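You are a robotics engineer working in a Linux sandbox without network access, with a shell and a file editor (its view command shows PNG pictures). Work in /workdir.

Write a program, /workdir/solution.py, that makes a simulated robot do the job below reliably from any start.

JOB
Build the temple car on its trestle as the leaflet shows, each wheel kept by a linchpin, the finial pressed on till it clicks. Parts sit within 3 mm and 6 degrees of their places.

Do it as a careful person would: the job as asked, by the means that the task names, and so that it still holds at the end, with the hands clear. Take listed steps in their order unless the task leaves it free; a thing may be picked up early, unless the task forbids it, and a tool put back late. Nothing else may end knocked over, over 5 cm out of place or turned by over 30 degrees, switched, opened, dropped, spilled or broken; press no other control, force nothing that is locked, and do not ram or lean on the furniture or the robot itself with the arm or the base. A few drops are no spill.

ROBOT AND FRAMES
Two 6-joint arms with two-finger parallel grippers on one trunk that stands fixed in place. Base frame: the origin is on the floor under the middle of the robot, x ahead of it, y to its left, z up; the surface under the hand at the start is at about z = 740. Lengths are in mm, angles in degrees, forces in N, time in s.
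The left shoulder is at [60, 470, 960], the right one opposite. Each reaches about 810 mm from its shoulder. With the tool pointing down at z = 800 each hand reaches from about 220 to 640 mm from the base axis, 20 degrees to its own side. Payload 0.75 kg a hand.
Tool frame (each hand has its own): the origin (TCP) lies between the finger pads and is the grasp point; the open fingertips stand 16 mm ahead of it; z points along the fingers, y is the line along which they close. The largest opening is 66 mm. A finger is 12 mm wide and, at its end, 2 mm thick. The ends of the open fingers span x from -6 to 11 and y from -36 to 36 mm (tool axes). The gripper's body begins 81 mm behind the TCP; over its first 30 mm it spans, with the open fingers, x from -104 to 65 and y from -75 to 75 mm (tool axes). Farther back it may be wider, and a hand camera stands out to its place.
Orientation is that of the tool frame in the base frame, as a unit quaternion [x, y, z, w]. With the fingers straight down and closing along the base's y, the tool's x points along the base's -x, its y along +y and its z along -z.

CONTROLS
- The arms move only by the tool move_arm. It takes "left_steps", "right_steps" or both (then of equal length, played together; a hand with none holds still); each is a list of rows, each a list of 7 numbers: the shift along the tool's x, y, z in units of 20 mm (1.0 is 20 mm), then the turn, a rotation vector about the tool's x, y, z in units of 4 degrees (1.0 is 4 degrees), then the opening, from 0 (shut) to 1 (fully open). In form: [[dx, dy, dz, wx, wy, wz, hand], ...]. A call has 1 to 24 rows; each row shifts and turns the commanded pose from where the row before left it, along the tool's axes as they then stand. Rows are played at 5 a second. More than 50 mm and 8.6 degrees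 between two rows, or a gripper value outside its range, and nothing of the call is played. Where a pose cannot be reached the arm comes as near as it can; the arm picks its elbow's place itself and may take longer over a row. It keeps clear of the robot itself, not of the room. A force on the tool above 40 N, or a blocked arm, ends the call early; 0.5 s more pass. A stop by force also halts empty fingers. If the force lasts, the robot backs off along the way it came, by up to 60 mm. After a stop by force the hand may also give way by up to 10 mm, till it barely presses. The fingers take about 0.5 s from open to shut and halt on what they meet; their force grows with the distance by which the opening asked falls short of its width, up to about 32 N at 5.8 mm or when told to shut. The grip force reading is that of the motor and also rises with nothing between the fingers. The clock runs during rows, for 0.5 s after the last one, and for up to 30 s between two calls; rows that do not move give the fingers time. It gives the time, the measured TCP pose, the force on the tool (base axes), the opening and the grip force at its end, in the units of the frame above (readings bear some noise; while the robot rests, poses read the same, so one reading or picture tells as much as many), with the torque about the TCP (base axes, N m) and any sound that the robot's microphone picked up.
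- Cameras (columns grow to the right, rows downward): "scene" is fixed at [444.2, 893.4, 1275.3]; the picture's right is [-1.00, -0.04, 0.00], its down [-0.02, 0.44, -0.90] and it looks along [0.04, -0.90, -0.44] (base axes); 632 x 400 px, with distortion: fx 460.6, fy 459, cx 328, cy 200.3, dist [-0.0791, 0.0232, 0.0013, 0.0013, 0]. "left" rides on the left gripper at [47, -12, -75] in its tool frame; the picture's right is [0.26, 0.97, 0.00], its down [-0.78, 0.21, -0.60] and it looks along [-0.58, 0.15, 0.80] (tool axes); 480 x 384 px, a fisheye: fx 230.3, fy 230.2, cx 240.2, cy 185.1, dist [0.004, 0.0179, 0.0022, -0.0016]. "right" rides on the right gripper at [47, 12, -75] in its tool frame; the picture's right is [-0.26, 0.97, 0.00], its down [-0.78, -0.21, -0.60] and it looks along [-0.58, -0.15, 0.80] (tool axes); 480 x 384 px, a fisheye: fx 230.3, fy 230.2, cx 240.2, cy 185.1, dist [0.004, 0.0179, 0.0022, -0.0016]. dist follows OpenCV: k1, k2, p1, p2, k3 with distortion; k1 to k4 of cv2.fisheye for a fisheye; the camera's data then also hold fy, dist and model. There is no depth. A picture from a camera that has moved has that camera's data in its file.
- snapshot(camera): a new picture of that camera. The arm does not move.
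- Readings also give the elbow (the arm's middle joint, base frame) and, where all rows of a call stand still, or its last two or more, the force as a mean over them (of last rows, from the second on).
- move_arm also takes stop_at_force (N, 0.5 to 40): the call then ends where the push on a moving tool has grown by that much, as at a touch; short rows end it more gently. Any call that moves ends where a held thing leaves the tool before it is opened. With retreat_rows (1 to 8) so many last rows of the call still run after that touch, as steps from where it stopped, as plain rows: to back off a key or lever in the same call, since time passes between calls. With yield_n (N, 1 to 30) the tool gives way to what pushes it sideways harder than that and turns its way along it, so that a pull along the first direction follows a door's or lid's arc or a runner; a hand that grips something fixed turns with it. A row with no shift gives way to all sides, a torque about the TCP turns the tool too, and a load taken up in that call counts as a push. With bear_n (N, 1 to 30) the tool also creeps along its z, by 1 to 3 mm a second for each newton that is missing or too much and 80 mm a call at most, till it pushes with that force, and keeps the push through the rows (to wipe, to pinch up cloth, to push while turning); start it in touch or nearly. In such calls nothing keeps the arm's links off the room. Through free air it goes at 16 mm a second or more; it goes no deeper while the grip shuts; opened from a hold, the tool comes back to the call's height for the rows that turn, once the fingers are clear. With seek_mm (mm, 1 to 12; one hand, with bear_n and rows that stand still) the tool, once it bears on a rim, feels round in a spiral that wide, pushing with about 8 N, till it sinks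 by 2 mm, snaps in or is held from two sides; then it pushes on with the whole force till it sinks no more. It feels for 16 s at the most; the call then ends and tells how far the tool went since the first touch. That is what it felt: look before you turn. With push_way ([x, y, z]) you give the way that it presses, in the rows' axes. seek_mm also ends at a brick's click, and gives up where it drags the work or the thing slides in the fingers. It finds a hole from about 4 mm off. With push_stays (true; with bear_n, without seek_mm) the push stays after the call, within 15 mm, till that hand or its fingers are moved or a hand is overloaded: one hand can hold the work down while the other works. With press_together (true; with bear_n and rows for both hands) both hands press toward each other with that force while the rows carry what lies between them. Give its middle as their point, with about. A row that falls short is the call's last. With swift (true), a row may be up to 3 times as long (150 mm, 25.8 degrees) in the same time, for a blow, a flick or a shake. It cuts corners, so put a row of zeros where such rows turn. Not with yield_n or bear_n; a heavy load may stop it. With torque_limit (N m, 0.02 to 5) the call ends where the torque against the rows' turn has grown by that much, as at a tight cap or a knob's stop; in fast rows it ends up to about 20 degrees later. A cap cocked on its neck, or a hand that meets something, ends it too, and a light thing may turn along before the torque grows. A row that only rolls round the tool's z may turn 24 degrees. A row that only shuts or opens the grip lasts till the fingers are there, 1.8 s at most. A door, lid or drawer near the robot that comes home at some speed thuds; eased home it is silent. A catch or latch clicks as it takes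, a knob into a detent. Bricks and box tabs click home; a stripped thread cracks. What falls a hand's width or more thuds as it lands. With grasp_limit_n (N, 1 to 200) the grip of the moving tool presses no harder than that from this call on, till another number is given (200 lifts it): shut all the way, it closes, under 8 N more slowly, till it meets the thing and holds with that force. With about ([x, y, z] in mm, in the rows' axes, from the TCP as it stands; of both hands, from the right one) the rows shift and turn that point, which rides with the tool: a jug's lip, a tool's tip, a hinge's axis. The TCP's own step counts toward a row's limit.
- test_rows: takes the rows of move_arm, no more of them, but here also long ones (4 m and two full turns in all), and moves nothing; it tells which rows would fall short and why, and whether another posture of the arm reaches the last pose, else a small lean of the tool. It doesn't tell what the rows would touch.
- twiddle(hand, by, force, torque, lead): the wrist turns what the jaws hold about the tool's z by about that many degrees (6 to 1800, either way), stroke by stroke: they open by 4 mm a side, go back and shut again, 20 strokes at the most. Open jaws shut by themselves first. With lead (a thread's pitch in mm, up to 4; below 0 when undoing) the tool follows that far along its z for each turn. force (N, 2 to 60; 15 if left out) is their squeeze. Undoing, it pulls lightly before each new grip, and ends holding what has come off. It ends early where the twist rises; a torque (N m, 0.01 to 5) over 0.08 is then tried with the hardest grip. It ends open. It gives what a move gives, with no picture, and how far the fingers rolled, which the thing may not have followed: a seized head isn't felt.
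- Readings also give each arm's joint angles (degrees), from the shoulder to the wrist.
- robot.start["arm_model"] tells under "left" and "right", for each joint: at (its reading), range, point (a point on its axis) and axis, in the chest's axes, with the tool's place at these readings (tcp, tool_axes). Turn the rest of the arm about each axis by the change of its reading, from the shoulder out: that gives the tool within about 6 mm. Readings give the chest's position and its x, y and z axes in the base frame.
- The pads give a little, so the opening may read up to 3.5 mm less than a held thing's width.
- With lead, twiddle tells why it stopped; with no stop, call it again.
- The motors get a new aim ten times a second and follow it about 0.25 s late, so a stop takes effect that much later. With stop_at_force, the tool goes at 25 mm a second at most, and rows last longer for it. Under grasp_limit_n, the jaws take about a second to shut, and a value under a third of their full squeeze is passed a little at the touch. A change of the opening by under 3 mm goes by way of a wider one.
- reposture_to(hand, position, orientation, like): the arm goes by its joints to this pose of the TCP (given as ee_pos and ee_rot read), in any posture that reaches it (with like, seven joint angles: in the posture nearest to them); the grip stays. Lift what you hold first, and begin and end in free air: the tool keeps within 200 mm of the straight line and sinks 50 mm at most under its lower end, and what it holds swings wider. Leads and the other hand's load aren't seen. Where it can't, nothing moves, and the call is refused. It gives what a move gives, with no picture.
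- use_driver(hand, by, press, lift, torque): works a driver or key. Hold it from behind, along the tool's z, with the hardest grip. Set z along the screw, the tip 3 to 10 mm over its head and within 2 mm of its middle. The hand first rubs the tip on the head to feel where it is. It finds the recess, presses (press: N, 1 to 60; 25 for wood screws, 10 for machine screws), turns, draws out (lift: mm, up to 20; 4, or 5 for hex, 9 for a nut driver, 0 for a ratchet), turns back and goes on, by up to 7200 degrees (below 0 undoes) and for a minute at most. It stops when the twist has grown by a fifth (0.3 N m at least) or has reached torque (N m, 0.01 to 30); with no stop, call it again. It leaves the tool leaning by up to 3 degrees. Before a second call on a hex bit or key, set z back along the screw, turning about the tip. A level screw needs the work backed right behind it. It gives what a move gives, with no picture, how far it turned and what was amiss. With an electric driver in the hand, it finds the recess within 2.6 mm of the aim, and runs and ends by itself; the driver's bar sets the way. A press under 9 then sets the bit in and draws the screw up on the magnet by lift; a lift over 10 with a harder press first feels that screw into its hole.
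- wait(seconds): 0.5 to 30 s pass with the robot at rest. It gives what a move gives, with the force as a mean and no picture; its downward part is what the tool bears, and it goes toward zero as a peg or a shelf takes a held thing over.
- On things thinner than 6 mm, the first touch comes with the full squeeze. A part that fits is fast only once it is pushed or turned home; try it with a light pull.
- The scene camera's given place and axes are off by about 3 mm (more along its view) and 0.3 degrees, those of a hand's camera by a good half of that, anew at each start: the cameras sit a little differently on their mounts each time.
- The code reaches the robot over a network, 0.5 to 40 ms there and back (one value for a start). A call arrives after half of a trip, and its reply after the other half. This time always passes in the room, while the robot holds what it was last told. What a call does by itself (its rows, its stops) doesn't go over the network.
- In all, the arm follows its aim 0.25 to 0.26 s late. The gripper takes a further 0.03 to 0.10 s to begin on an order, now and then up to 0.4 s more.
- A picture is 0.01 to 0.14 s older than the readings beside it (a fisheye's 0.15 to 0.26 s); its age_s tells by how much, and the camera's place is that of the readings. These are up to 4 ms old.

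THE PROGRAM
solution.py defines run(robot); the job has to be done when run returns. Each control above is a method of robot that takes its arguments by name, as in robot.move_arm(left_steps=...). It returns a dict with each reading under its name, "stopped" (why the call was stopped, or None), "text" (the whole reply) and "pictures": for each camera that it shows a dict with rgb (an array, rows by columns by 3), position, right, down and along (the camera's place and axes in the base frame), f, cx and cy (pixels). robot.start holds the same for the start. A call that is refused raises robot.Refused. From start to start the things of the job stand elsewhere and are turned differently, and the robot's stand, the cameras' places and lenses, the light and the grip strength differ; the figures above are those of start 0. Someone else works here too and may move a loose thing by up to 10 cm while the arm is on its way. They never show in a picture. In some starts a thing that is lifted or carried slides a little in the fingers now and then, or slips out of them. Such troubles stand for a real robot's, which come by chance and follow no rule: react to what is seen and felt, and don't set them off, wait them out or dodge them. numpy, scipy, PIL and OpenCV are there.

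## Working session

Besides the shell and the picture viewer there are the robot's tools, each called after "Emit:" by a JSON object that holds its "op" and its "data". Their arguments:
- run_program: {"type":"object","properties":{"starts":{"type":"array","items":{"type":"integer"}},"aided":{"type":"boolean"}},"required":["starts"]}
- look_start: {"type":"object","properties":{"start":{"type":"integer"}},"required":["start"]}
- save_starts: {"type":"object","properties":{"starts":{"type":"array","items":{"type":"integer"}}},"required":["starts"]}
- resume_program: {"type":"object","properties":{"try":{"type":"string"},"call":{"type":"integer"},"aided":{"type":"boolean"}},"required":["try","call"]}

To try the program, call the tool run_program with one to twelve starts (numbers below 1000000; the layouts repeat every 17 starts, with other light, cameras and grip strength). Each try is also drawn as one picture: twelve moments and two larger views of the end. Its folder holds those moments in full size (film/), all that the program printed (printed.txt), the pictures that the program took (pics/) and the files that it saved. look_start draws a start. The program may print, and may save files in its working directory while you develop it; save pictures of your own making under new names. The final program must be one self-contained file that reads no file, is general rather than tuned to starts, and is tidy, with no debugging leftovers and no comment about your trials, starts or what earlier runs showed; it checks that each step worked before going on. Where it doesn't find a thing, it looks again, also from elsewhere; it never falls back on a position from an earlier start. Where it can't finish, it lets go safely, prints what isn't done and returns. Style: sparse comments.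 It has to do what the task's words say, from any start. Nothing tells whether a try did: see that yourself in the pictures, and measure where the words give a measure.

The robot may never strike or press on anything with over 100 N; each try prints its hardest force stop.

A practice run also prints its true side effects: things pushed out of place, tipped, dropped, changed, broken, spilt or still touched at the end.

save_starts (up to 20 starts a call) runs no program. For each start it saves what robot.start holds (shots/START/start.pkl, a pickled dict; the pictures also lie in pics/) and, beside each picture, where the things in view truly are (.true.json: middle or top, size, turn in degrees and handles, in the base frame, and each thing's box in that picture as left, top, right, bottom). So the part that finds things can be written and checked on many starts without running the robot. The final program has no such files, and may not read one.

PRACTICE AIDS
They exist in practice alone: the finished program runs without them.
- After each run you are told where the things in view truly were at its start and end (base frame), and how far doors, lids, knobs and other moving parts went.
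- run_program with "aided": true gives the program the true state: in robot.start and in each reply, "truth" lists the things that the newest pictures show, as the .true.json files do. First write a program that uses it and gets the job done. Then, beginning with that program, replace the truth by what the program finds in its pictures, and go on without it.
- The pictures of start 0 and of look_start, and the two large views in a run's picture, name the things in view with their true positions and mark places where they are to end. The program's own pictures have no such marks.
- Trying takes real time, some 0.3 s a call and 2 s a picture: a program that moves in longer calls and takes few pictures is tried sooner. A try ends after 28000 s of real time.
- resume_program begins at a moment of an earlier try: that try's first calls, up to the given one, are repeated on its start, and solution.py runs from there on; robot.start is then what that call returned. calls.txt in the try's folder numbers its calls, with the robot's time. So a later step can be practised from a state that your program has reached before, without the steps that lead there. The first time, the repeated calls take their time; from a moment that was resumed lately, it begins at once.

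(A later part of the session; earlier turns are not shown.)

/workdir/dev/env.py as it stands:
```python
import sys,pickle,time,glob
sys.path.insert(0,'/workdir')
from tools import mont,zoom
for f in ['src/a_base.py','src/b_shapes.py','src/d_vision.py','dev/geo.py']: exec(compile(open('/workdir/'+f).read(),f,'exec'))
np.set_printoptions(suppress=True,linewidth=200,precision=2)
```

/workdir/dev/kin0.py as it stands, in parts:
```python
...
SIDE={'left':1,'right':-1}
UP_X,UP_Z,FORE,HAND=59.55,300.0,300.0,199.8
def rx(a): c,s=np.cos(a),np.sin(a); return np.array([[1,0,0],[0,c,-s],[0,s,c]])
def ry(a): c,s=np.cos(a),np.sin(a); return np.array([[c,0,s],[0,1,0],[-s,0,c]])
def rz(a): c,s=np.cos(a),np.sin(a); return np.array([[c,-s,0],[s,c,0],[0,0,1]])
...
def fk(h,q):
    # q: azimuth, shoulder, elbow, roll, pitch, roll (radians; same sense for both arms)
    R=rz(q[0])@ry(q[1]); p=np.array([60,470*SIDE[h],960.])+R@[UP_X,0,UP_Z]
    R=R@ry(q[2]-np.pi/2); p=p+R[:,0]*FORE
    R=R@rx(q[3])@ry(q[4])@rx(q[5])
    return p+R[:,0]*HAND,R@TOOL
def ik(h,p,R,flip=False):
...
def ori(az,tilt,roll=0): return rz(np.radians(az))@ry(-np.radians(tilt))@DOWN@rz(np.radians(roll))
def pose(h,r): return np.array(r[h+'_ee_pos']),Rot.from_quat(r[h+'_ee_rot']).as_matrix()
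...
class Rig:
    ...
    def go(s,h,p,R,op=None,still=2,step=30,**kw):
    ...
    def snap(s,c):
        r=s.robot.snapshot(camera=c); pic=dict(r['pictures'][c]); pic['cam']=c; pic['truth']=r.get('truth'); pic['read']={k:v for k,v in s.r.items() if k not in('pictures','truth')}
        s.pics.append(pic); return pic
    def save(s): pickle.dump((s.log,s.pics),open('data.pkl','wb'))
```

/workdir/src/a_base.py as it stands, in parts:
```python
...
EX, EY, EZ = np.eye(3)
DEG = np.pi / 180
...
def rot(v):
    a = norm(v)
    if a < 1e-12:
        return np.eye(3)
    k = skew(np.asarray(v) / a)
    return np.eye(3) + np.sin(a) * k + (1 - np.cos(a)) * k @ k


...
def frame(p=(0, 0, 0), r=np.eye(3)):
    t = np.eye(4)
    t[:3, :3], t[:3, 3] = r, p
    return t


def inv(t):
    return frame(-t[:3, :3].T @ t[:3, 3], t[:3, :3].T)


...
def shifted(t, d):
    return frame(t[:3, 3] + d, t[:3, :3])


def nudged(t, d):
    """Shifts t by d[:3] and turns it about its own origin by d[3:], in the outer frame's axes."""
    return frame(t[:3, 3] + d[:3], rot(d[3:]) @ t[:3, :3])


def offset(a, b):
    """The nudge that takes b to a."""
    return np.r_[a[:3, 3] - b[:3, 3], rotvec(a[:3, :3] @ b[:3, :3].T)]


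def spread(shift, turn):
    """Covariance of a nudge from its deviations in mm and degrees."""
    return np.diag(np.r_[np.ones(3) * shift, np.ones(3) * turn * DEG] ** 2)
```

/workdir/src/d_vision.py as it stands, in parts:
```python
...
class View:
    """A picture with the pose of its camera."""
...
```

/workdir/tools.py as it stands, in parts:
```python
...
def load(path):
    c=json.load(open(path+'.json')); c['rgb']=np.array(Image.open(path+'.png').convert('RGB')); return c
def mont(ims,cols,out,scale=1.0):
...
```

View /workdir/tmp/a.png

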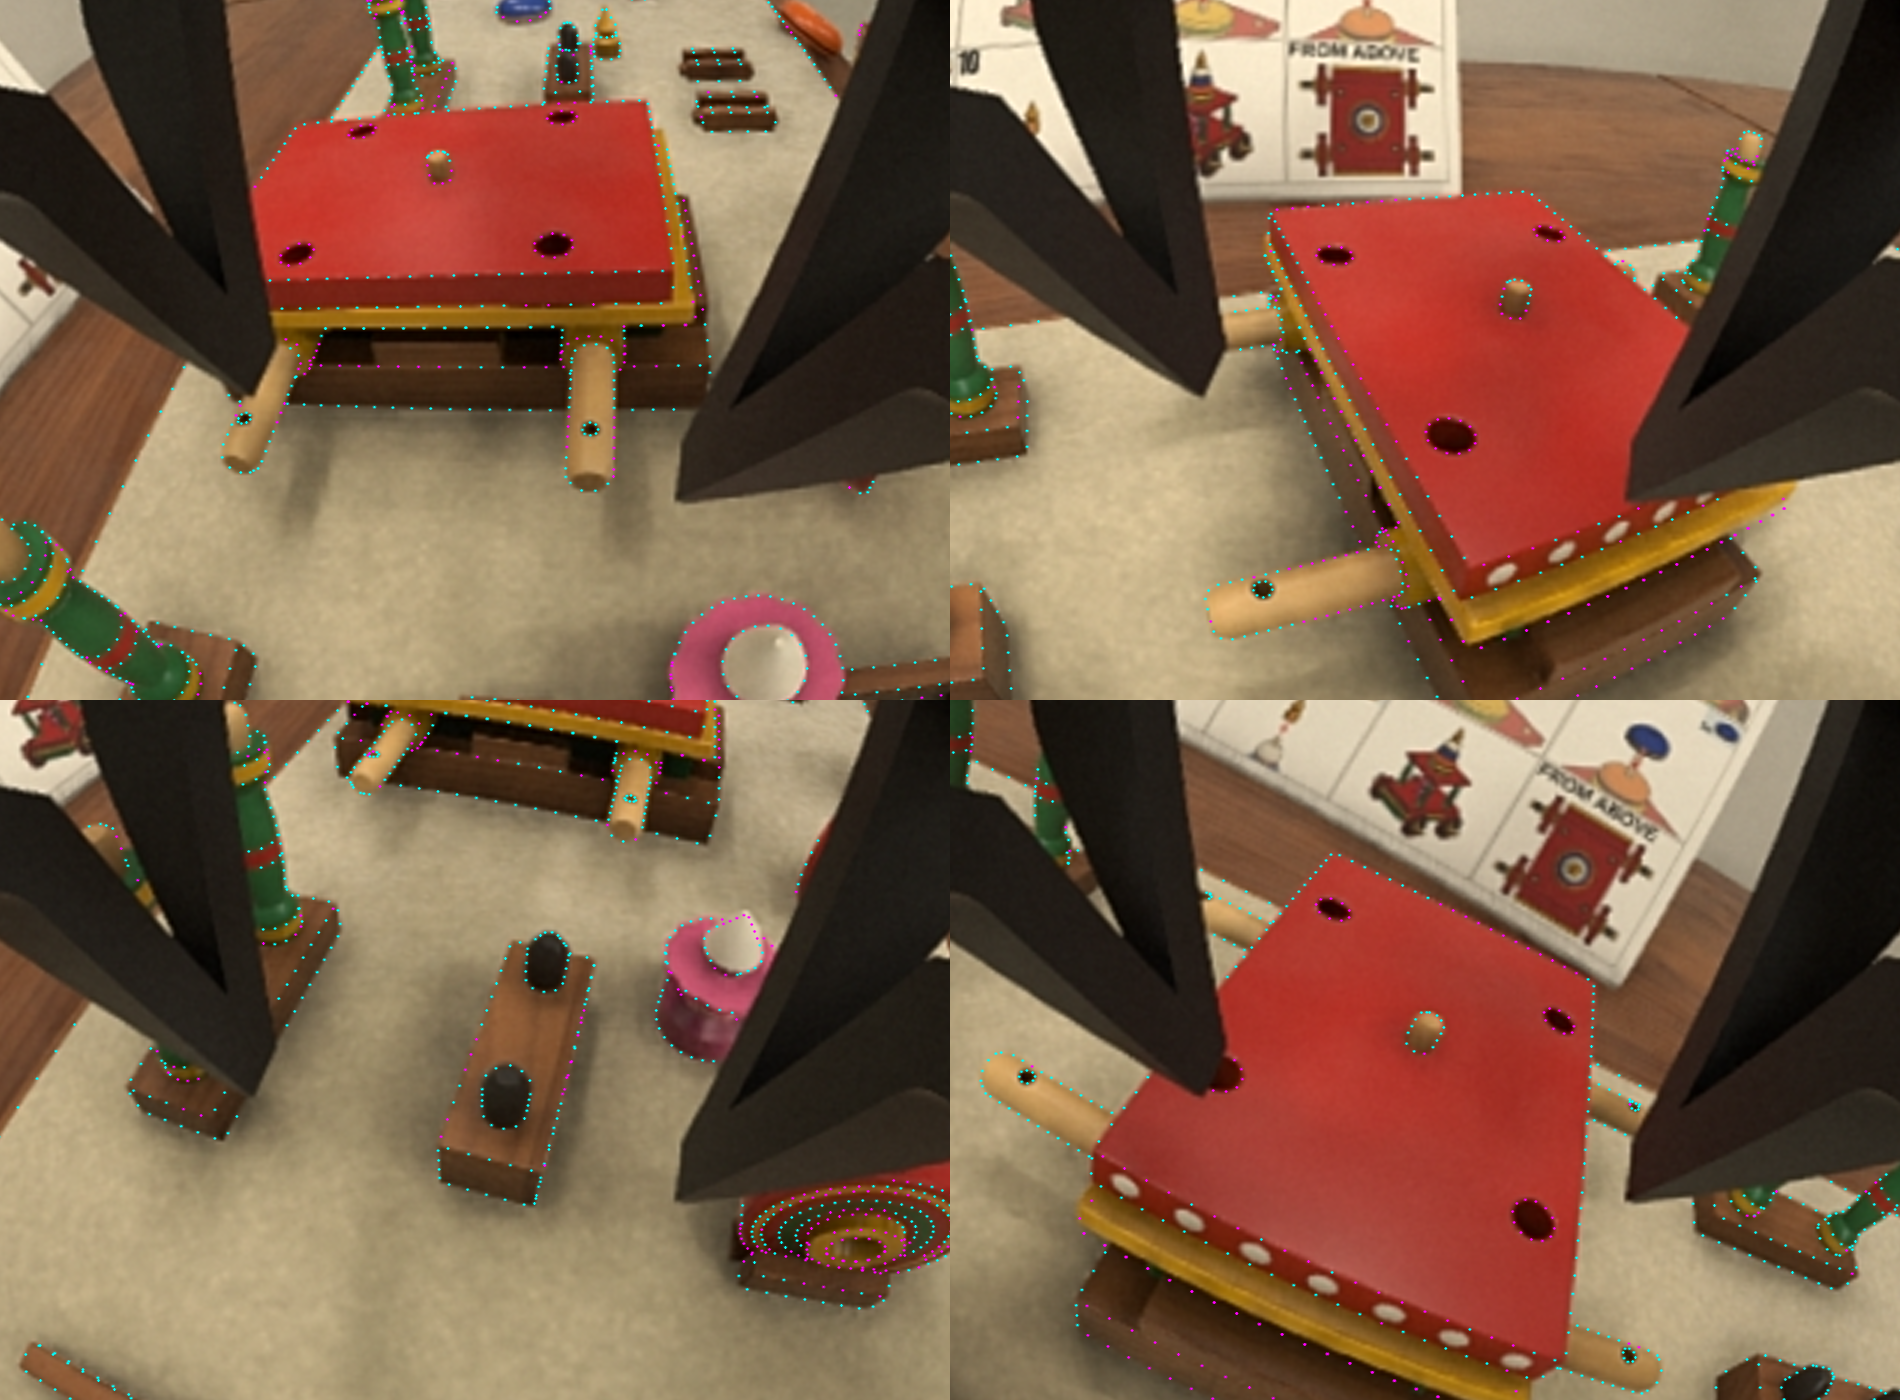

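```bash
cd /workdir; cat > tmp/kin1.py <<'EOF'
exec(open('dev/env.py').read()); exec(open('dev/kin0.py').read())
from scipy.optimize import least_squares
log,pics=pickle.load(open('runs/004_start0/data.pkl','rb')); poses=pickle.load(open('tmp/poses4b.pkl','rb'))
org=np.array([514,48,758.])
def grav(h,q):
    # gravity torques (arbitrary masses)
    R0=rz(q[0]); R1=R0@ry(q[1]); s=np.array([60,470*SIDE[h],960.]); e=s+R1@[UP_X,0,UP_Z]; R2=R1@ry(q[2]-np.pi/2); w=e+R2[:,0]*FORE
    R3=R2@rx(q[3]); R4=R3@ry(q[4]); R5=R4@rx(q[5])
    J=[(s,EZ),(s,R1[:,1]),(e,R1[:,1]),(w,R2[:,0]),(w,R3[:,1]),(w,R4[:,0])]
    ms=[(1,0.79,s+R1@[20,0,207]),(2,0.32,e+R2[:,0]*106),(3,0.41,e+R2[:,0]*251),(4,0.115,w+R4[:,0]*47),(5,0.6,w+R5@[110,0,25])]
    return np.array([sum(a@np.cross(c-p,[0,0,-9.81*m])/1000 for k,m,c in ms if k>=j) for j,(p,a) in enumerate(J)])
for h in SIDE:
    D=[]
    for i,p in enumerate(pics):
        if p['cam']!=h or i not in poses: continue
        T=frame(*pose(h,p['read'])); C=View(p).pose
        D.append((i,T,C,shifted(poses[i][0],org),poses[i][1]))
    mt=[inv(T)@C for i,T,C,Ct,cv in D]; mount=frame(np.mean([m[:3,3] for m in mt],0),Rotation.from_matrix([m[:3,:3] for m in mt]).mean().as_matrix())
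    print(mount,np.std([offset(m,mount) for m in mt],0)*[1,1,1,57,57,57])
    Q=[];E=[]
    for i,T,C,Ct,cv in D:
        T=C@inv(mount); q=ik(h,T[:3,3],T[:3,:3]); Tt=Ct@inv(mount); qt=ik(h,Tt[:3,3],Tt[:3,:3])
        d=offset(Tt,T)
        print(i,np.degrees(q).round().astype(int),(np.degrees(qt-q)) if qt is not None else None,grav(h,q)[1:],d[:3].round(1)); Q.append(q)
    Q=np.array(Q); sg=np.sign(np.diff(Q,axis=0,prepend=Q[:1]))
    def res(x,mode,raw=False):
        out=[]
        for (i,T,C,Ct,cv),q,s in zip(D,Q,sg):
            g=grav(h,q)
            qq=q+x[:6]*DEG+('g' in mode)*x[6:12]*g*DEG+('s' in mode)*x[12:18]*s*DEG+('b' in mode)*x[18:24]*np.tanh(g/0.02)*DEG
            Cp=frame(x[30:33],rot(x[33:36]*DEG*0))@frame(*fk(h,qq))@nudged(mount,x[24:30]*[1,1,1,DEG,DEG,DEG])
            d=offset(Ct,Cp); out.append(d*[1,1,1,57.3,57.3,57.3] if raw else np.linalg.solve(np.linalg.cholesky(cv+spread(.3,.1)),d))
        return np.array(out) if raw else np.r_[np.concatenate(out),x[:24]/3,x[24:27]/2,x[27:30]/(3 if 'm' in mode else .2),x[30:33]/(5 if 'o' in mode else .2),x[33:]]
    for mode in('','g','gm','gs','gb','go','gsbmo'):
        s=least_squares(res,np.zeros(36),args=(mode,),loss='soft_l1'); print(mode,round(s.cost),np.median(abs(res(s.x,mode,True)),0)*1.48)
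        if mode in('g','gsbmo'): print(s.x.reshape(6,6))
EOF
python3 tmp/kin1.py
```

```text
[[  0.26  -0.78  -0.58  47.38]
 [  0.97   0.21   0.15 -12.27]
 [  0.    -0.6    0.8  -75.8 ]
 [  0.     0.     0.     1.  ]] [0.64 0.61 0.22 0.04 0.05 0.05]
0 [-27   5  98   0  76 -27] [ 1.1  -0.98  0.8  -2.97 -1.07  0.6 ] [ 5.02  3.49 -0.06  0.14 -0.  ] [-1.5 -2.3  2.8]
1 [-37  23  79  -3  87 -17] [ 0.92 -0.99  1.15 -2.87 -1.44  0.38] [ 6.63  3.4  -0.01  0.03 -0.  ] [-1.5 -2.5  2.3]
2 [-46  34  61   0  86 -16] [ 0.79 -1.19  1.62 -2.79 -1.7   0.3 ] [ 7.67  3.57 -0.04  0.14  0.  ] [-2.  -1.7  2.5]
4 [-42  30  79   0  72  18] [ 0.89 -0.96  1.21 -2.87 -1.54  0.33] [ 7.2   3.37  0.04  0.12 -0.  ] [-1.1 -1.7  2.3]
5 [-33  32  74   0  74  57] [ 0.98 -0.99  1.22 -2.98 -1.45  0.45] [7.32 3.4  0.12 0.08 0.  ] [-0.5 -1.3  2.8]
6 [-35  29  87  -2  51  66] [ 0.96 -1.05  1.32 -3.   -1.52  0.49] [7.05 3.32 0.13 0.22 0.03] [0.2 0.9 3.8]
7 [-36  29  88  -3  37  75] [ 0.97 -1.08  1.48 -3.1  -1.67  0.59] [7.13 3.4  0.14 0.33 0.06] [1.  3.3 4.2]
9 [-43  29  89   2  41  -4] [ 0.84 -1.11  1.6  -2.72 -1.86  0.24] [ 7.16  3.42 -0.02  0.38  0.  ] [0.1 2.1 3.3]
10 [-48  33  81   5  41 -51] [ 0.71 -1.12  1.72 -2.43 -1.84 -0.04] [ 7.57  3.51 -0.13  0.37 -0.04] [-0.3  2.3  2.9]
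11 [-44  36  77   3  37 -95] [ 0.75 -1.15  1.74 -2.44 -1.72 -0.08] [ 7.77  3.49 -0.15  0.33 -0.07] [0.3 3.4 3.5]
12 [ -42   38   71    2   42 -143] [ 0.71 -1.21  1.8  -2.49 -1.72 -0.03] [ 7.9   3.52 -0.1   0.25 -0.05] [-0.1  2.7  3.9]
14 [ -35   37   74   -4   41 -157] [ 0.83 -1.1   1.49 -2.73 -1.48  0.24] [ 7.72  3.42 -0.01  0.21 -0.02] [0.9 3.  4.8]
15 [ -28   31   79   -1   61 -162] [ 0.86 -0.88  1.04 -2.87 -1.24  0.32] [ 7.11  3.21 -0.04 -0.03 -0.01] [-0.2 -0.8  3.3]
16 [ -28   27   90    0   65 -118] [ 0.83 -0.92  0.96 -2.78 -1.19  0.24] [ 6.52  3.   -0.11 -0.08  0.  ] [-0.7 -1.9  3. ]
17 [-37  26  91   0  63 -67] [ 0.81 -1.09  1.28 -2.77 -1.46  0.22] [ 6.59  3.1  -0.12  0.05  0.  ] [-1.7 -1.4  2.8]
19 [-45  26  91   0  62 -35] [ 0.81 -1.    1.21 -2.75 -1.46  0.19] [ 6.67  3.17 -0.07  0.12 -0.  ] [-1.6 -1.2  2.5]
20 [-39  17 109   0  55  -9] [ 0.87 -1.    1.12 -2.79 -1.41  0.26] [ 5.61  2.91 -0.02  0.13  0.  ] [-1.6 -1.3  2.1]
21 [-28   9 111   0  60 -87] [ 0.79 -1.04  0.94 -2.73 -1.12  0.2 ] [ 4.88  2.97 -0.12  0.    0.  ] [-1.9 -2.6  2.6]
22 [-19  -4 128   0  57 -18] [ 1.11 -1.15  0.75 -2.95 -0.86  0.59] [ 3.58  3.   -0.04  0.13 -0.  ] [-1.2 -2.8  2.7]
24 [ -3   4 117  -1  59  67] [ 1.4  -0.84  0.67 -3.25 -1.02  0.99] [ 4.42  3.02  0.12  0.06 -0.  ] [ 0.6 -1.4  2.3]
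25 [-11   9 110   2  51 139] [ 1.21 -0.82  0.67 -3.37 -0.94  0.9 ] [4.94 3.   0.07 0.01 0.01] [-0.1 -0.6  2.9]
26 [-17  23  91  -1  55  84] [ 1.15 -0.97  1.11 -3.16 -1.35  0.7 ] [6.49 3.27 0.14 0.14 0.03] [0.1 0.8 3.4]
27 [-23  28  91   0  61  67] [ 1.08 -0.88  1.02 -3.06 -1.32  0.6 ] [6.7  3.08 0.12 0.06 0.  ] [ 0.1 -0.7  2.6]
29 [-33  18 111   1  33  -3] [ 0.89 -1.09  1.29 -2.77 -1.56  0.25] [ 5.81  3.06 -0.01  0.36 -0.  ] [-0.1  2.3  3.5]
 38 [0.3  0.14 0.26 0.06 0.05 0.04]
g 34 [0.24 0.15 0.25 0.06 0.07 0.03]
[[ 0.93 -0.36  0.18 -2.9  -1.4   0.41]
 [-0.    0.01  0.1  -0.34 -0.19 -0.44]
 [-0.    0.   -0.   -0.   -0.   -0.  ]
 [ 0.    0.    0.   -0.    0.    0.  ]
 [ 0.58  0.38 -2.59 -0.01 -0.11 -0.  ]
 [-2.21  0.92 -0.05  0.    0.    0.  ]]
gm 34 [0.24 0.15 0.25 0.06 0.07 0.03]
gs 33 [0.25 0.13 0.24 0.05 0.06 0.02]
gb 33 [0.23 0.13 0.26 0.05 0.06 0.03]
go 16 [0.22 0.16 0.24 0.05 0.06 0.02]
gsbmo 14 [0.23 0.13 0.23 0.05 0.05 0.03]
[[ 0.97 -0.09  0.06 -2.9  -1.2   0.62]
 [-0.    0.01  0.   -0.41 -0.21  0.7 ]
 [ 0.    0.01  0.   -0.01 -0.01 -0.01]
 [ 0.   -0.09  0.06  0.    0.04 -0.05]
 [ 0.5   0.3  -2.81 -0.02 -0.11 -0.18]
 [-3.36  1.24 -0.92  0.    0.    0.  ]]
[[ -0.26  -0.78  -0.58  47.46]
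 [  0.97  -0.21  -0.15  12.21]
 [ -0.    -0.6    0.8  -76.16]
 [  0.     0.     0.     1.  ]] [0.54 0.6  0.19 0.05 0.04 0.04]
30 [ 22  -5 117   1  68  21] [-0.41 -0.17 -0.26  2.17 -0.48 -0.18] [3.83 3.35 0.04 0.14 0.  ] [1.2 5.6 2.5]
31 [ 22  10 119   1  50  12] [-0.38 -0.34  0.15  2.25 -0.83 -0.29] [4.83 2.81 0.02 0.15 0.  ] [1.1 4.3 1.6]
33 [ 24  22 105  -3  44  16] [-0.38 -0.38  0.25  2.14 -0.85 -0.18] [6.12 3.03 0.05 0.26 0.  ] [0.9 2.9 2.2]
34 [36 26 95  1 59 16] [-0.31 -0.36  0.21  2.1  -0.93 -0.11] [6.55 3.11 0.03 0.15 0.  ] [0.  4.7 2. ]
35 [ 43   8 125   1  48  23] [-0.18 -0.26 -0.1   2.17 -0.71 -0.08] [4.44 2.66 0.04 0.12 0.  ] [-0.3  5.9  1.9]
36 [ 54  12 112   0  56  14] [-0.14 -0.24 -0.14  2.1  -0.64  0.1 ] [5.2  3.02 0.03 0.15 0.  ] [-2.   5.9  2.3]
38 [43 25 85  0 69  3] [-0.19 -0.38  0.24  2.03 -0.93  0.09] [6.8  3.39 0.01 0.15 0.  ] [-1.7  5.3  2.1]
39 [42 27 90  0 47  2] [-0.22 -0.54  0.53  1.96 -1.14  0.07] [6.97 3.38 0.   0.33 0.  ] [-0.7  3.2  3. ]
40 [ 44  31  86  -2  33 -45] [-0.19 -0.78  1.07  1.8  -1.33  0.23] [ 7.39  3.49 -0.08  0.44 -0.06] [-1.6  0.6  3.2]
41 [ 45  34  85  -8  21 -79] [-0.25 -0.83  1.35  1.38 -1.44  0.56] [ 7.58  3.46 -0.1   0.46 -0.09] [-1.2 -1.8  2.7]
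43 [  47   34   82   -4   24 -155] [-0.48 -0.86  1.45  1.85 -1.62 -0.03] [ 7.54  3.42 -0.03  0.34 -0.03] [ 0.4 -3.1  2.6]
44 [  36   30   84    5   37 -167] [-0.62 -0.92  1.46  2.2  -1.56 -0.48] [ 7.16  3.35 -0.07  0.2  -0.03] [-0.  -2.5  2.8]
45 [  29   29   85    1   58 -121] [-0.5  -0.91  1.26  2.13 -1.36 -0.38] [ 6.9   3.19 -0.12  0.03 -0.02] [-1.6  1.1  2.2]
46 [ 28  31  79   1  61 -32] [-0.34 -0.72  0.9   2.13 -1.21 -0.11] [ 7.35  3.5  -0.08  0.25 -0.01] [-1.1  3.1  2.5]
48 [49 31 84 -1 47 45] [-0.29 -0.43  0.26  1.89 -0.93  0.1 ] [7.31 3.47 0.1  0.33 0.03] [-0.   3.1  3.6]
49 [ 55  31  82  -2  47 106] [-0.46 -0.41  0.3   1.87 -0.98 -0.07] [7.25 3.39 0.15 0.2  0.05] [0.9 2.  3.3]
50 [ 52  24  95   0  53 161] [-0.48 -0.64  0.69  1.9  -1.09 -0.1 ] [ 6.3   3.    0.04 -0.03  0.01] [-0.6  1.4  2.4]
 24 [0.36 0.4  0.21 0.05 0.06 0.03]
g 23 [0.26 0.39 0.26 0.04 0.07 0.03]
[[-0.54  0.12 -0.19  2.07 -1.16 -0.28]
 [-0.   -0.02  0.12  0.05 -0.14  0.19]
 [ 0.    0.    0.    0.    0.   -0.  ]
 [ 0.    0.    0.    0.   -0.   -0.  ]
 [-0.88  1.49 -2.5  -0.04 -0.02 -0.01]
 [-1.85 -0.15 -0.04  0.    0.    0.  ]]
gm 23 [0.26 0.39 0.26 0.04 0.07 0.03]
gs 22 [0.25 0.46 0.24 0.04 0.06 0.03]
gb 23 [0.25 0.4  0.26 0.05 0.08 0.03]
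go 8 [0.17 0.15 0.18 0.04 0.04 0.02]
gsbmo 8 [0.12 0.13 0.18 0.03 0.05 0.02]
[[-0.62  0.25 -0.25  2.09 -0.98  0.6 ]
 [-0.   -0.04  0.06 -0.29  0.15  0.37]
 [ 0.    0.01  0.01  0.    0.03 -0.01]
 [ 0.    0.25 -0.25 -0.03 -0.04  0.05]
 [-0.67  0.69 -2.2  -0.05 -0.   -0.98]
 [-3.71 -0.9   0.09  0.    0.    0.  ]]
```

```bash
cd /workdir; cat > dev/exp2.py <<'EOF'
def run(robot):
    g=Rig(robot); t0=time.time()
    g.go('right',[300,-400,1050],ori(0,0))
    h='left'
    g.go(h,[480,150,920],ori(-38,25))
    g.go(h,[480,150,880],ori(-38,25))
    q=ik(h,*g.cmd[h])
    st=np.radians([.06,-.16,.08,.08,.08,.08])
    for s in [1]*26+[0]*3+[-1]*30+[0]*3+[8]+[1]*12:
        q=q+s*st; g.go(h,*fk(h,q),still=0)
    print(time.time()-t0)
    g.go(h,[440,300,960],ori(-20,0),op=0.5); g.snap(h)
    g.go(h,[440,300,960],ori(-20,0),op=0.2); g.snap(h)
    g.go(h,[440,300,960],ori(-20,0),op=0.0); g.snap(h)
    g.go(h,[440,560,1000],ori(0,0),op=1.0); g.snap('scene')
    g.go(h,[440,560,1000],ori(0,0,90),op=1.0); g.snap('scene')
    g.go(h,[440,560,1000],ori(0,0,-90),op=0.2); g.snap('scene')
    g.go(h,[440,560,1080],ori(0,70,0),op=0.2); g.snap('scene')
    r=robot.move_arm(left_steps=[[0,0,2,0,0,0,1]]*14); print(r['text']); print(r['stopped'])
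    g.save(); print(time.time()-t0)
EOF
cat dev/kin0.py dev/exp2.py > solution.py
```

```text
(no output)
```

Emit:
{"op": "run_program", "data": {"starts": [0]}}

```text
start 0: the program ran to its end; ended at 89 s after 94 calls; force stops 0; side effects: none; picture: runs/005_start0/film.png
truly, at the start (base frame, mm): red wheel middle [379.0, 114.0, 786.0], turned 145.0 degrees; black linchpin middle [479.0, 208.0, 779.0], turned -90.0 degrees; red wheel middle [389.0, 263.0, 786.0], turned -90.0 degrees; black linchpin middle [479.0, 253.0, 779.0], turned -90.0 degrees; red wheel middle [342.0, 9.0, 786.0], turned 158.0 degrees; black linchpin middle [479.0, -112.0, 779.0], turned -90.0 degrees; red wheel middle [294.0, -151.0, 768.0], turned 167.0 degrees; black linchpin middle [479.0, -157.0, 779.0], turned -90.0 degrees; green pillar middle [569.0, 203.0, 806.0], turned -90.0 degrees; green pillar middle [569.0, 258.0, 806.0], turned -90.0 degrees; green pillar middle [569.0, -107.0, 806.0], turned -90.0 degrees; green pillar middle [569.0, -162.0, 806.0], turned -90.0 degrees; lotus seat middle [427.0, 190.0, 782.0], turned 53.0 degrees; car roof middle [384.0, 381.0, 803.0], turned -75.0 degrees; orange dome middle [302.0, -247.0, 761.0], turned 121.0 degrees; blue dome middle [518.0, -296.0, 766.0], turned -27.0 degrees
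truly, at the end (base frame, mm): red wheel middle [379.0, 114.0, 786.0], turned 145.0 degrees; black linchpin middle [479.0, 208.0, 779.0], turned -90.0 degrees; red wheel middle [389.0, 263.0, 786.0], turned -90.0 degrees; black linchpin middle [479.0, 253.0, 779.0], turned -90.0 degrees; red wheel middle [342.0, 9.0, 786.0], turned 158.0 degrees; black linchpin middle [479.0, -112.0, 779.0], turned -90.0 degrees; red wheel middle [294.0, -151.0, 768.0], turned 167.0 degrees; black linchpin middle [479.0, -157.0, 779.0], turned -90.0 degrees; green pillar middle [569.0, 203.0, 806.0], turned -90.0 degrees; green pillar middle [569.0, 258.0, 806.0], turned -90.0 degrees; green pillar middle [569.0, -107.0, 806.0], turned -90.0 degrees; green pillar middle [569.0, -162.0, 806.0], turned -90.0 degrees; lotus seat middle [427.0, 190.0, 782.0], turned 53.0 degrees; car roof middle [384.0, 381.0, 803.0], turned -75.0 degrees; orange dome middle [302.0, -247.0, 761.0], turned 121.0 degrees; blue dome middle [518.0, -296.0, 766.0], turned -27.0 degrees
60.1837420463562
clock: 88.7
left_ee_pos: [843.2, 556.0, 932.5]
left_ee_rot: [-0.004, 0.819, -0.008, 0.574]
left_force: [-9.6, -4.8, 2.3]
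left_moment: [0.01, -0.21, 0.06]
left_width: 66.0
left_grip_force: 0.0
left_joint angles: [-8.4, 69.7, 0.0, 21.8, 24.5, 20.5, -25.1]
left_elbow: [359.1, 513.9, 1008.1]
left hand out of reach, approached as far as the arm can: row 11 (row 11: joint 2 at its end (1 is at the shoulder); short by 12.0 mm and 0.0 degrees)
right_ee_pos: [299.2, -400.1, 1049.5]
right_ee_rot: [0.001, 1.0, 0.006, -0.004]
right_force: [0.2, 0.0, 0.1]
right_moment: [-0.04, -0.02, 0.02]
right_width: 66.0
right_grip_force: 0.0
right_joint angles: [15.6, -20.6, 0.0, 113.0, 0.8, 87.8, 15.7]
right_elbow: [12.0, -482.9, 1262.1]
left joints allow a turn about the tool's z of: [150.0, -200.0]
chest position: [0.1, 0.1, 959.9]
chest axes: [[1.0, 0.0, 0.0], [0.0, 1.0, 0.0], [0.0, 0.0, 1.0]]
None
90.10665822029114
```

```bash
cd /workdir; cat > tmp/c1.py <<'EOF'
exec(open('dev/env.py').read()); exec(open('dev/kin0.py').read())
log,pics=pickle.load(open('runs/005_start0/data.pkl','rb'))
q0=None
for h,p,R,r in log[2:78]:
    qc=ik(h,p,R); qm=ik(h,*pose(h,r))
    if q0 is None: q0=qc
    print(round(np.degrees(qc-q0)[2]/.08),np.degrees(qm-q0),np.degrees(qm-qc))
mont([p['rgb'][:,130:510] for p in pics[3:]],4,'tmp/a.png',1.3)
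print([l[3]['left_width'] for l in log[-7:]])
EOF
python3 tmp/c1.py; head -1 runs/005_start0/printed.txt; grep -v "^left_\|^right_\|^chest" runs/005_start0/printed.txt
```

```text
0 [-0.16 -0.28 -0.91  0.24  0.9  -0.53] [-0.16 -0.28 -0.91  0.24  0.9  -0.53]
1 [-0.17 -0.29 -0.64  0.37  0.78 -0.62] [-0.23 -0.13 -0.72  0.29  0.7  -0.7 ]
2 [-0.14 -0.3  -0.5   0.3   0.79 -0.58] [-0.26  0.02 -0.66  0.14  0.63 -0.74]
3 [ 0.01 -0.3  -0.44  0.09  0.86  0.34] [-0.17  0.18 -0.68 -0.15  0.62  0.1 ]
4 [ 0.23 -0.29 -0.33 -0.06  0.74  0.66] [-0.01  0.35 -0.65 -0.38  0.42  0.34]
5 [ 0.23 -0.28 -0.2   0.02  0.75  0.71] [-0.07  0.52 -0.6  -0.38  0.35  0.31]
6 [ 0.31 -0.29 -0.06 -0.08  0.75  0.82] [-0.05  0.67 -0.54 -0.56  0.27  0.34]
7 [ 0.38 -0.29  0.09 -0.19  0.71  0.97] [-0.04  0.83 -0.47 -0.75  0.15  0.41]
8 [ 0.43 -0.26  0.14 -0.16  0.88  0.99] [-0.05  1.02 -0.5  -0.8   0.24  0.35]
9 [ 0.5  -0.3   0.39 -0.07  0.83  0.97] [-0.04  1.14 -0.33 -0.79  0.11  0.25]
10 [ 0.59 -0.32  0.56  0.09  0.72  1.37] [-0.01  1.28 -0.24 -0.71 -0.08  0.57]
11 [ 0.58 -0.35  0.75  0.23  0.72  1.22] [-0.08  1.41 -0.13 -0.65 -0.16  0.34]
12 [ 0.7  -0.39  0.8   0.11  0.73  1.53] [-0.02  1.53 -0.16 -0.85 -0.23  0.57]
13 [ 0.68 -0.38  0.75  0.84  1.16  1.24] [-0.1   1.7  -0.29 -0.2   0.12  0.2 ]
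14 [ 0.69 -0.5   0.71  0.81  1.29  1.31] [-0.15  1.74 -0.41 -0.31  0.17  0.19]
15 [ 0.79 -0.72  0.86  0.68  1.12  1.5 ] [-0.11  1.68 -0.34 -0.52 -0.08  0.3 ]
16 [ 0.94 -0.99  0.9   0.67  1.23  1.54] [-0.02  1.57 -0.38 -0.61 -0.05  0.26]
17 [ 1.01 -1.01  0.92  0.57  1.35  1.68] [-0.01  1.71 -0.44 -0.79 -0.01  0.32]
18 [ 0.94 -1.3   0.97  1.13  1.46  1.61] [-0.14  1.58 -0.47 -0.31  0.02  0.17]
19 [ 1.07 -1.39  0.99  0.95  1.64  1.97] [-0.07  1.65 -0.53 -0.57  0.12  0.45]
20 [ 1.19 -1.57  1.04  0.92  1.66  2.1 ] [-0.01  1.63 -0.56 -0.68  0.06  0.5 ]
21 [ 1.17 -1.88  1.25  0.94  1.78  2.07] [-0.09  1.48 -0.43 -0.74  0.1   0.39]
22 [ 1.17 -1.97  1.26  1.56  1.87  2.04] [-0.15  1.55 -0.5  -0.2   0.11  0.28]
23 [ 1.18 -2.08  1.24  1.56  2.    2.04] [-0.2   1.6  -0.6  -0.28  0.16  0.2 ]
24 [ 1.2  -2.3   1.43  1.54  2.03  2.08] [-0.24  1.54 -0.49 -0.38  0.11  0.16]
25 [ 1.34 -2.41  1.53  1.7   2.06  1.9 ] [-0.16  1.59 -0.47 -0.3   0.06 -0.1 ]
26 [ 1.39 -2.64  1.66  1.76  2.2   2.13] [-0.17  1.52 -0.42 -0.32  0.12  0.05]
26 [ 1.42 -2.67  1.73  2.05  2.21  2.12] [-0.14  1.49 -0.35 -0.03  0.13  0.04]
26 [ 1.42 -2.69  1.76  2.05  2.2   2.12] [-0.14  1.47 -0.32 -0.03  0.12  0.04]
26 [ 1.42 -2.71  1.8   2.04  2.18  2.12] [-0.14  1.45 -0.28 -0.04  0.1   0.04]
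25 [ 1.41 -2.78  1.92  2.12  2.05  2.02] [-0.09  1.22 -0.08  0.12  0.05  0.02]
24 [ 1.38 -2.76  1.81  1.41  2.21  2.23] [-0.06  1.08 -0.11 -0.51  0.29  0.31]
23 [ 1.4  -2.77  1.82  1.22  2.18  2.38] [ 0.02  0.91 -0.02 -0.62  0.34  0.54]
22 [ 1.4  -2.79  1.8   1.22  2.21  2.38] [ 0.08  0.73  0.04 -0.54  0.45  0.62]
21 [ 1.35 -2.83  1.9   1.09  2.02  2.53] [ 0.09  0.53  0.22 -0.59  0.34  0.85]
20 [ 1.26 -2.81  1.81  1.31  2.09  1.81] [ 0.06  0.39  0.21 -0.29  0.49  0.21]
19 [ 1.21 -2.82  1.74  1.38  2.16  1.61] [ 0.07  0.22  0.22 -0.14  0.64  0.09]
18 [ 1.21 -2.84  1.68  1.1   1.97  1.9 ] [ 0.13  0.04  0.24 -0.34  0.53  0.46]
17 [ 1.06 -2.79  1.52  1.27  1.95  1.57] [ 0.04 -0.07  0.16 -0.09  0.59  0.21]
16 [ 1.06 -2.84  1.55  1.2   1.72  1.61] [ 0.1  -0.28  0.27 -0.08  0.44  0.33]
15 [ 0.92 -2.8   1.28  1.35  1.84  1.38] [ 0.02 -0.4   0.08  0.15  0.64  0.18]
14 [ 0.81 -2.6   1.06  0.8   1.72  1.4 ] [-0.03 -0.36 -0.06 -0.32  0.6   0.28]
13 [ 0.79 -2.57  1.09  0.8   1.31  1.38] [ 0.01 -0.49  0.05 -0.24  0.27  0.34]
12 [ 0.83 -2.29  1.    0.84  1.36  1.4 ] [ 0.11 -0.37  0.04 -0.12  0.4   0.44]
11 [ 0.81 -2.12  1.03  0.22  1.14  1.42] [ 0.15 -0.36  0.15 -0.66  0.26  0.54]
10 [ 0.81 -2.07  0.95  0.22  1.17  1.41] [ 0.21 -0.47  0.15 -0.58  0.37  0.61]
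9 [ 0.73 -1.84  0.89  0.19  1.11  1.47] [ 0.19 -0.4   0.17 -0.53  0.39  0.75]
8 [ 0.69 -1.65  0.74  0.03  1.04  1.54] [ 0.21 -0.37  0.1  -0.61  0.4   0.9 ]
7 [ 0.62 -1.53  0.72  0.08  0.94  1.44] [ 0.2  -0.41  0.16 -0.48  0.38  0.88]
6 [ 0.46 -1.5   0.77  0.23  0.84  1.07] [ 0.1  -0.54  0.29 -0.25  0.36  0.59]
5 [ 0.31 -1.38  0.65  0.35  0.71  0.47] [ 0.01 -0.58  0.25 -0.05  0.31  0.07]
4 [ 0.31 -1.1   0.46  0.15  0.68  0.49] [ 0.07 -0.46  0.14 -0.17  0.36  0.17]
3 [ 0.26 -0.98  0.25  0.32  0.93  0.29] [ 0.08 -0.5   0.01  0.08  0.69  0.05]
2 [ 0.15 -0.77  0.37  0.16  0.67  0.29] [ 0.03 -0.45  0.21 -0.    0.51  0.13]
1 [ 0.08 -0.59  0.22  0.21  0.64  0.17] [ 0.02 -0.43  0.14  0.13  0.56  0.09]
0 [-0.07 -0.39  0.15  0.14  0.49  0.07] [-0.07 -0.39  0.15  0.14  0.49  0.07]
-1 [-0.14 -0.21  0.28  0.18  0.17 -0.02] [-0.08 -0.37  0.36  0.26  0.25  0.06]
-2 [-0.09 -0.11  0.03 -0.24 -0.17 -0.13] [ 0.03 -0.43  0.19 -0.08 -0.01  0.03]
-3 [-0.17  0.01  0.11 -0.43 -0.3  -0.07] [ 0.01 -0.47  0.35 -0.19 -0.06  0.17]
-4 [-0.15  0.09 -0.02 -0.5  -0.14 -0.01] [ 0.09 -0.55  0.3  -0.18  0.18  0.31]
-4 [-0.16  0.12 -0.03 -0.49 -0.17 -0.03] [ 0.08 -0.52  0.29 -0.17  0.15  0.29]
-4 [-0.16  0.17 -0.09 -0.53 -0.15  0.11] [ 0.08 -0.47  0.23 -0.21  0.17  0.43]
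-4 [-0.14  0.13  0.01 -0.68 -0.34  0.24] [ 0.1  -0.51  0.33 -0.36 -0.02  0.56]
4 [-0.    0.18 -0.04 -0.02  0.34  0.21] [-0.24  0.82 -0.36 -0.34  0.02 -0.11]
5 [0.08 0.14 0.06 0.15 0.3  0.07] [-0.22  0.94 -0.34 -0.25 -0.1  -0.33]
6 [ 0.15  0.11  0.16 -0.    0.35  0.36] [-0.21  1.07 -0.32 -0.48 -0.13 -0.12]
7 [0.31 0.19 0.25 0.09 0.62 0.93] [-0.11  1.31 -0.31 -0.47  0.06  0.37]
8 [0.41 0.16 0.25 0.15 0.78 0.99] [-0.07  1.44 -0.39 -0.49  0.14  0.35]
9 [ 0.48  0.12  0.33 -0.08  0.71  1.22] [-0.06  1.56 -0.39 -0.8  -0.01  0.5 ]
10 [0.54 0.05 0.37 0.52 0.89 1.09] [-0.06  1.65 -0.43 -0.28  0.09  0.29]
11 [ 0.5  -0.03  0.43  0.73  0.94  0.91] [-0.16  1.73 -0.45 -0.15  0.06  0.03]
12 [ 0.56 -0.18  0.45  0.73  1.06  0.86] [-0.16  1.74 -0.51 -0.23  0.1  -0.1 ]
13 [ 0.75 -0.2   0.34  0.37  1.27  1.29] [-0.03  1.88 -0.7  -0.67  0.23  0.25]
14 [ 0.68 -0.5   0.44  0.7   1.29  1.01] [-0.16  1.74 -0.68 -0.42  0.17 -0.11]
15 [ 0.81 -0.61  0.52  1.11  1.31  1.11] [-0.09  1.79 -0.68 -0.09  0.11 -0.09]
16 [ 0.81 -0.99  0.89  1.11  1.31  1.12] [-0.15  1.57 -0.39 -0.17  0.03 -0.16]
[33.0, 13.0, 0.0, 66.0, 66.0, 13.0, 13.0]
60.1837420463562
60.1837420463562
clock: 88.7
left hand out of reach, approached as far as the arm can: row 11 (row 11: joint 2 at its end (1 is at the shoulder); short by 12.0 mm and 0.0 degrees)
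left joints allow a turn about the tool's z of: [150.0, -200.0]
None
90.10665822029114
```

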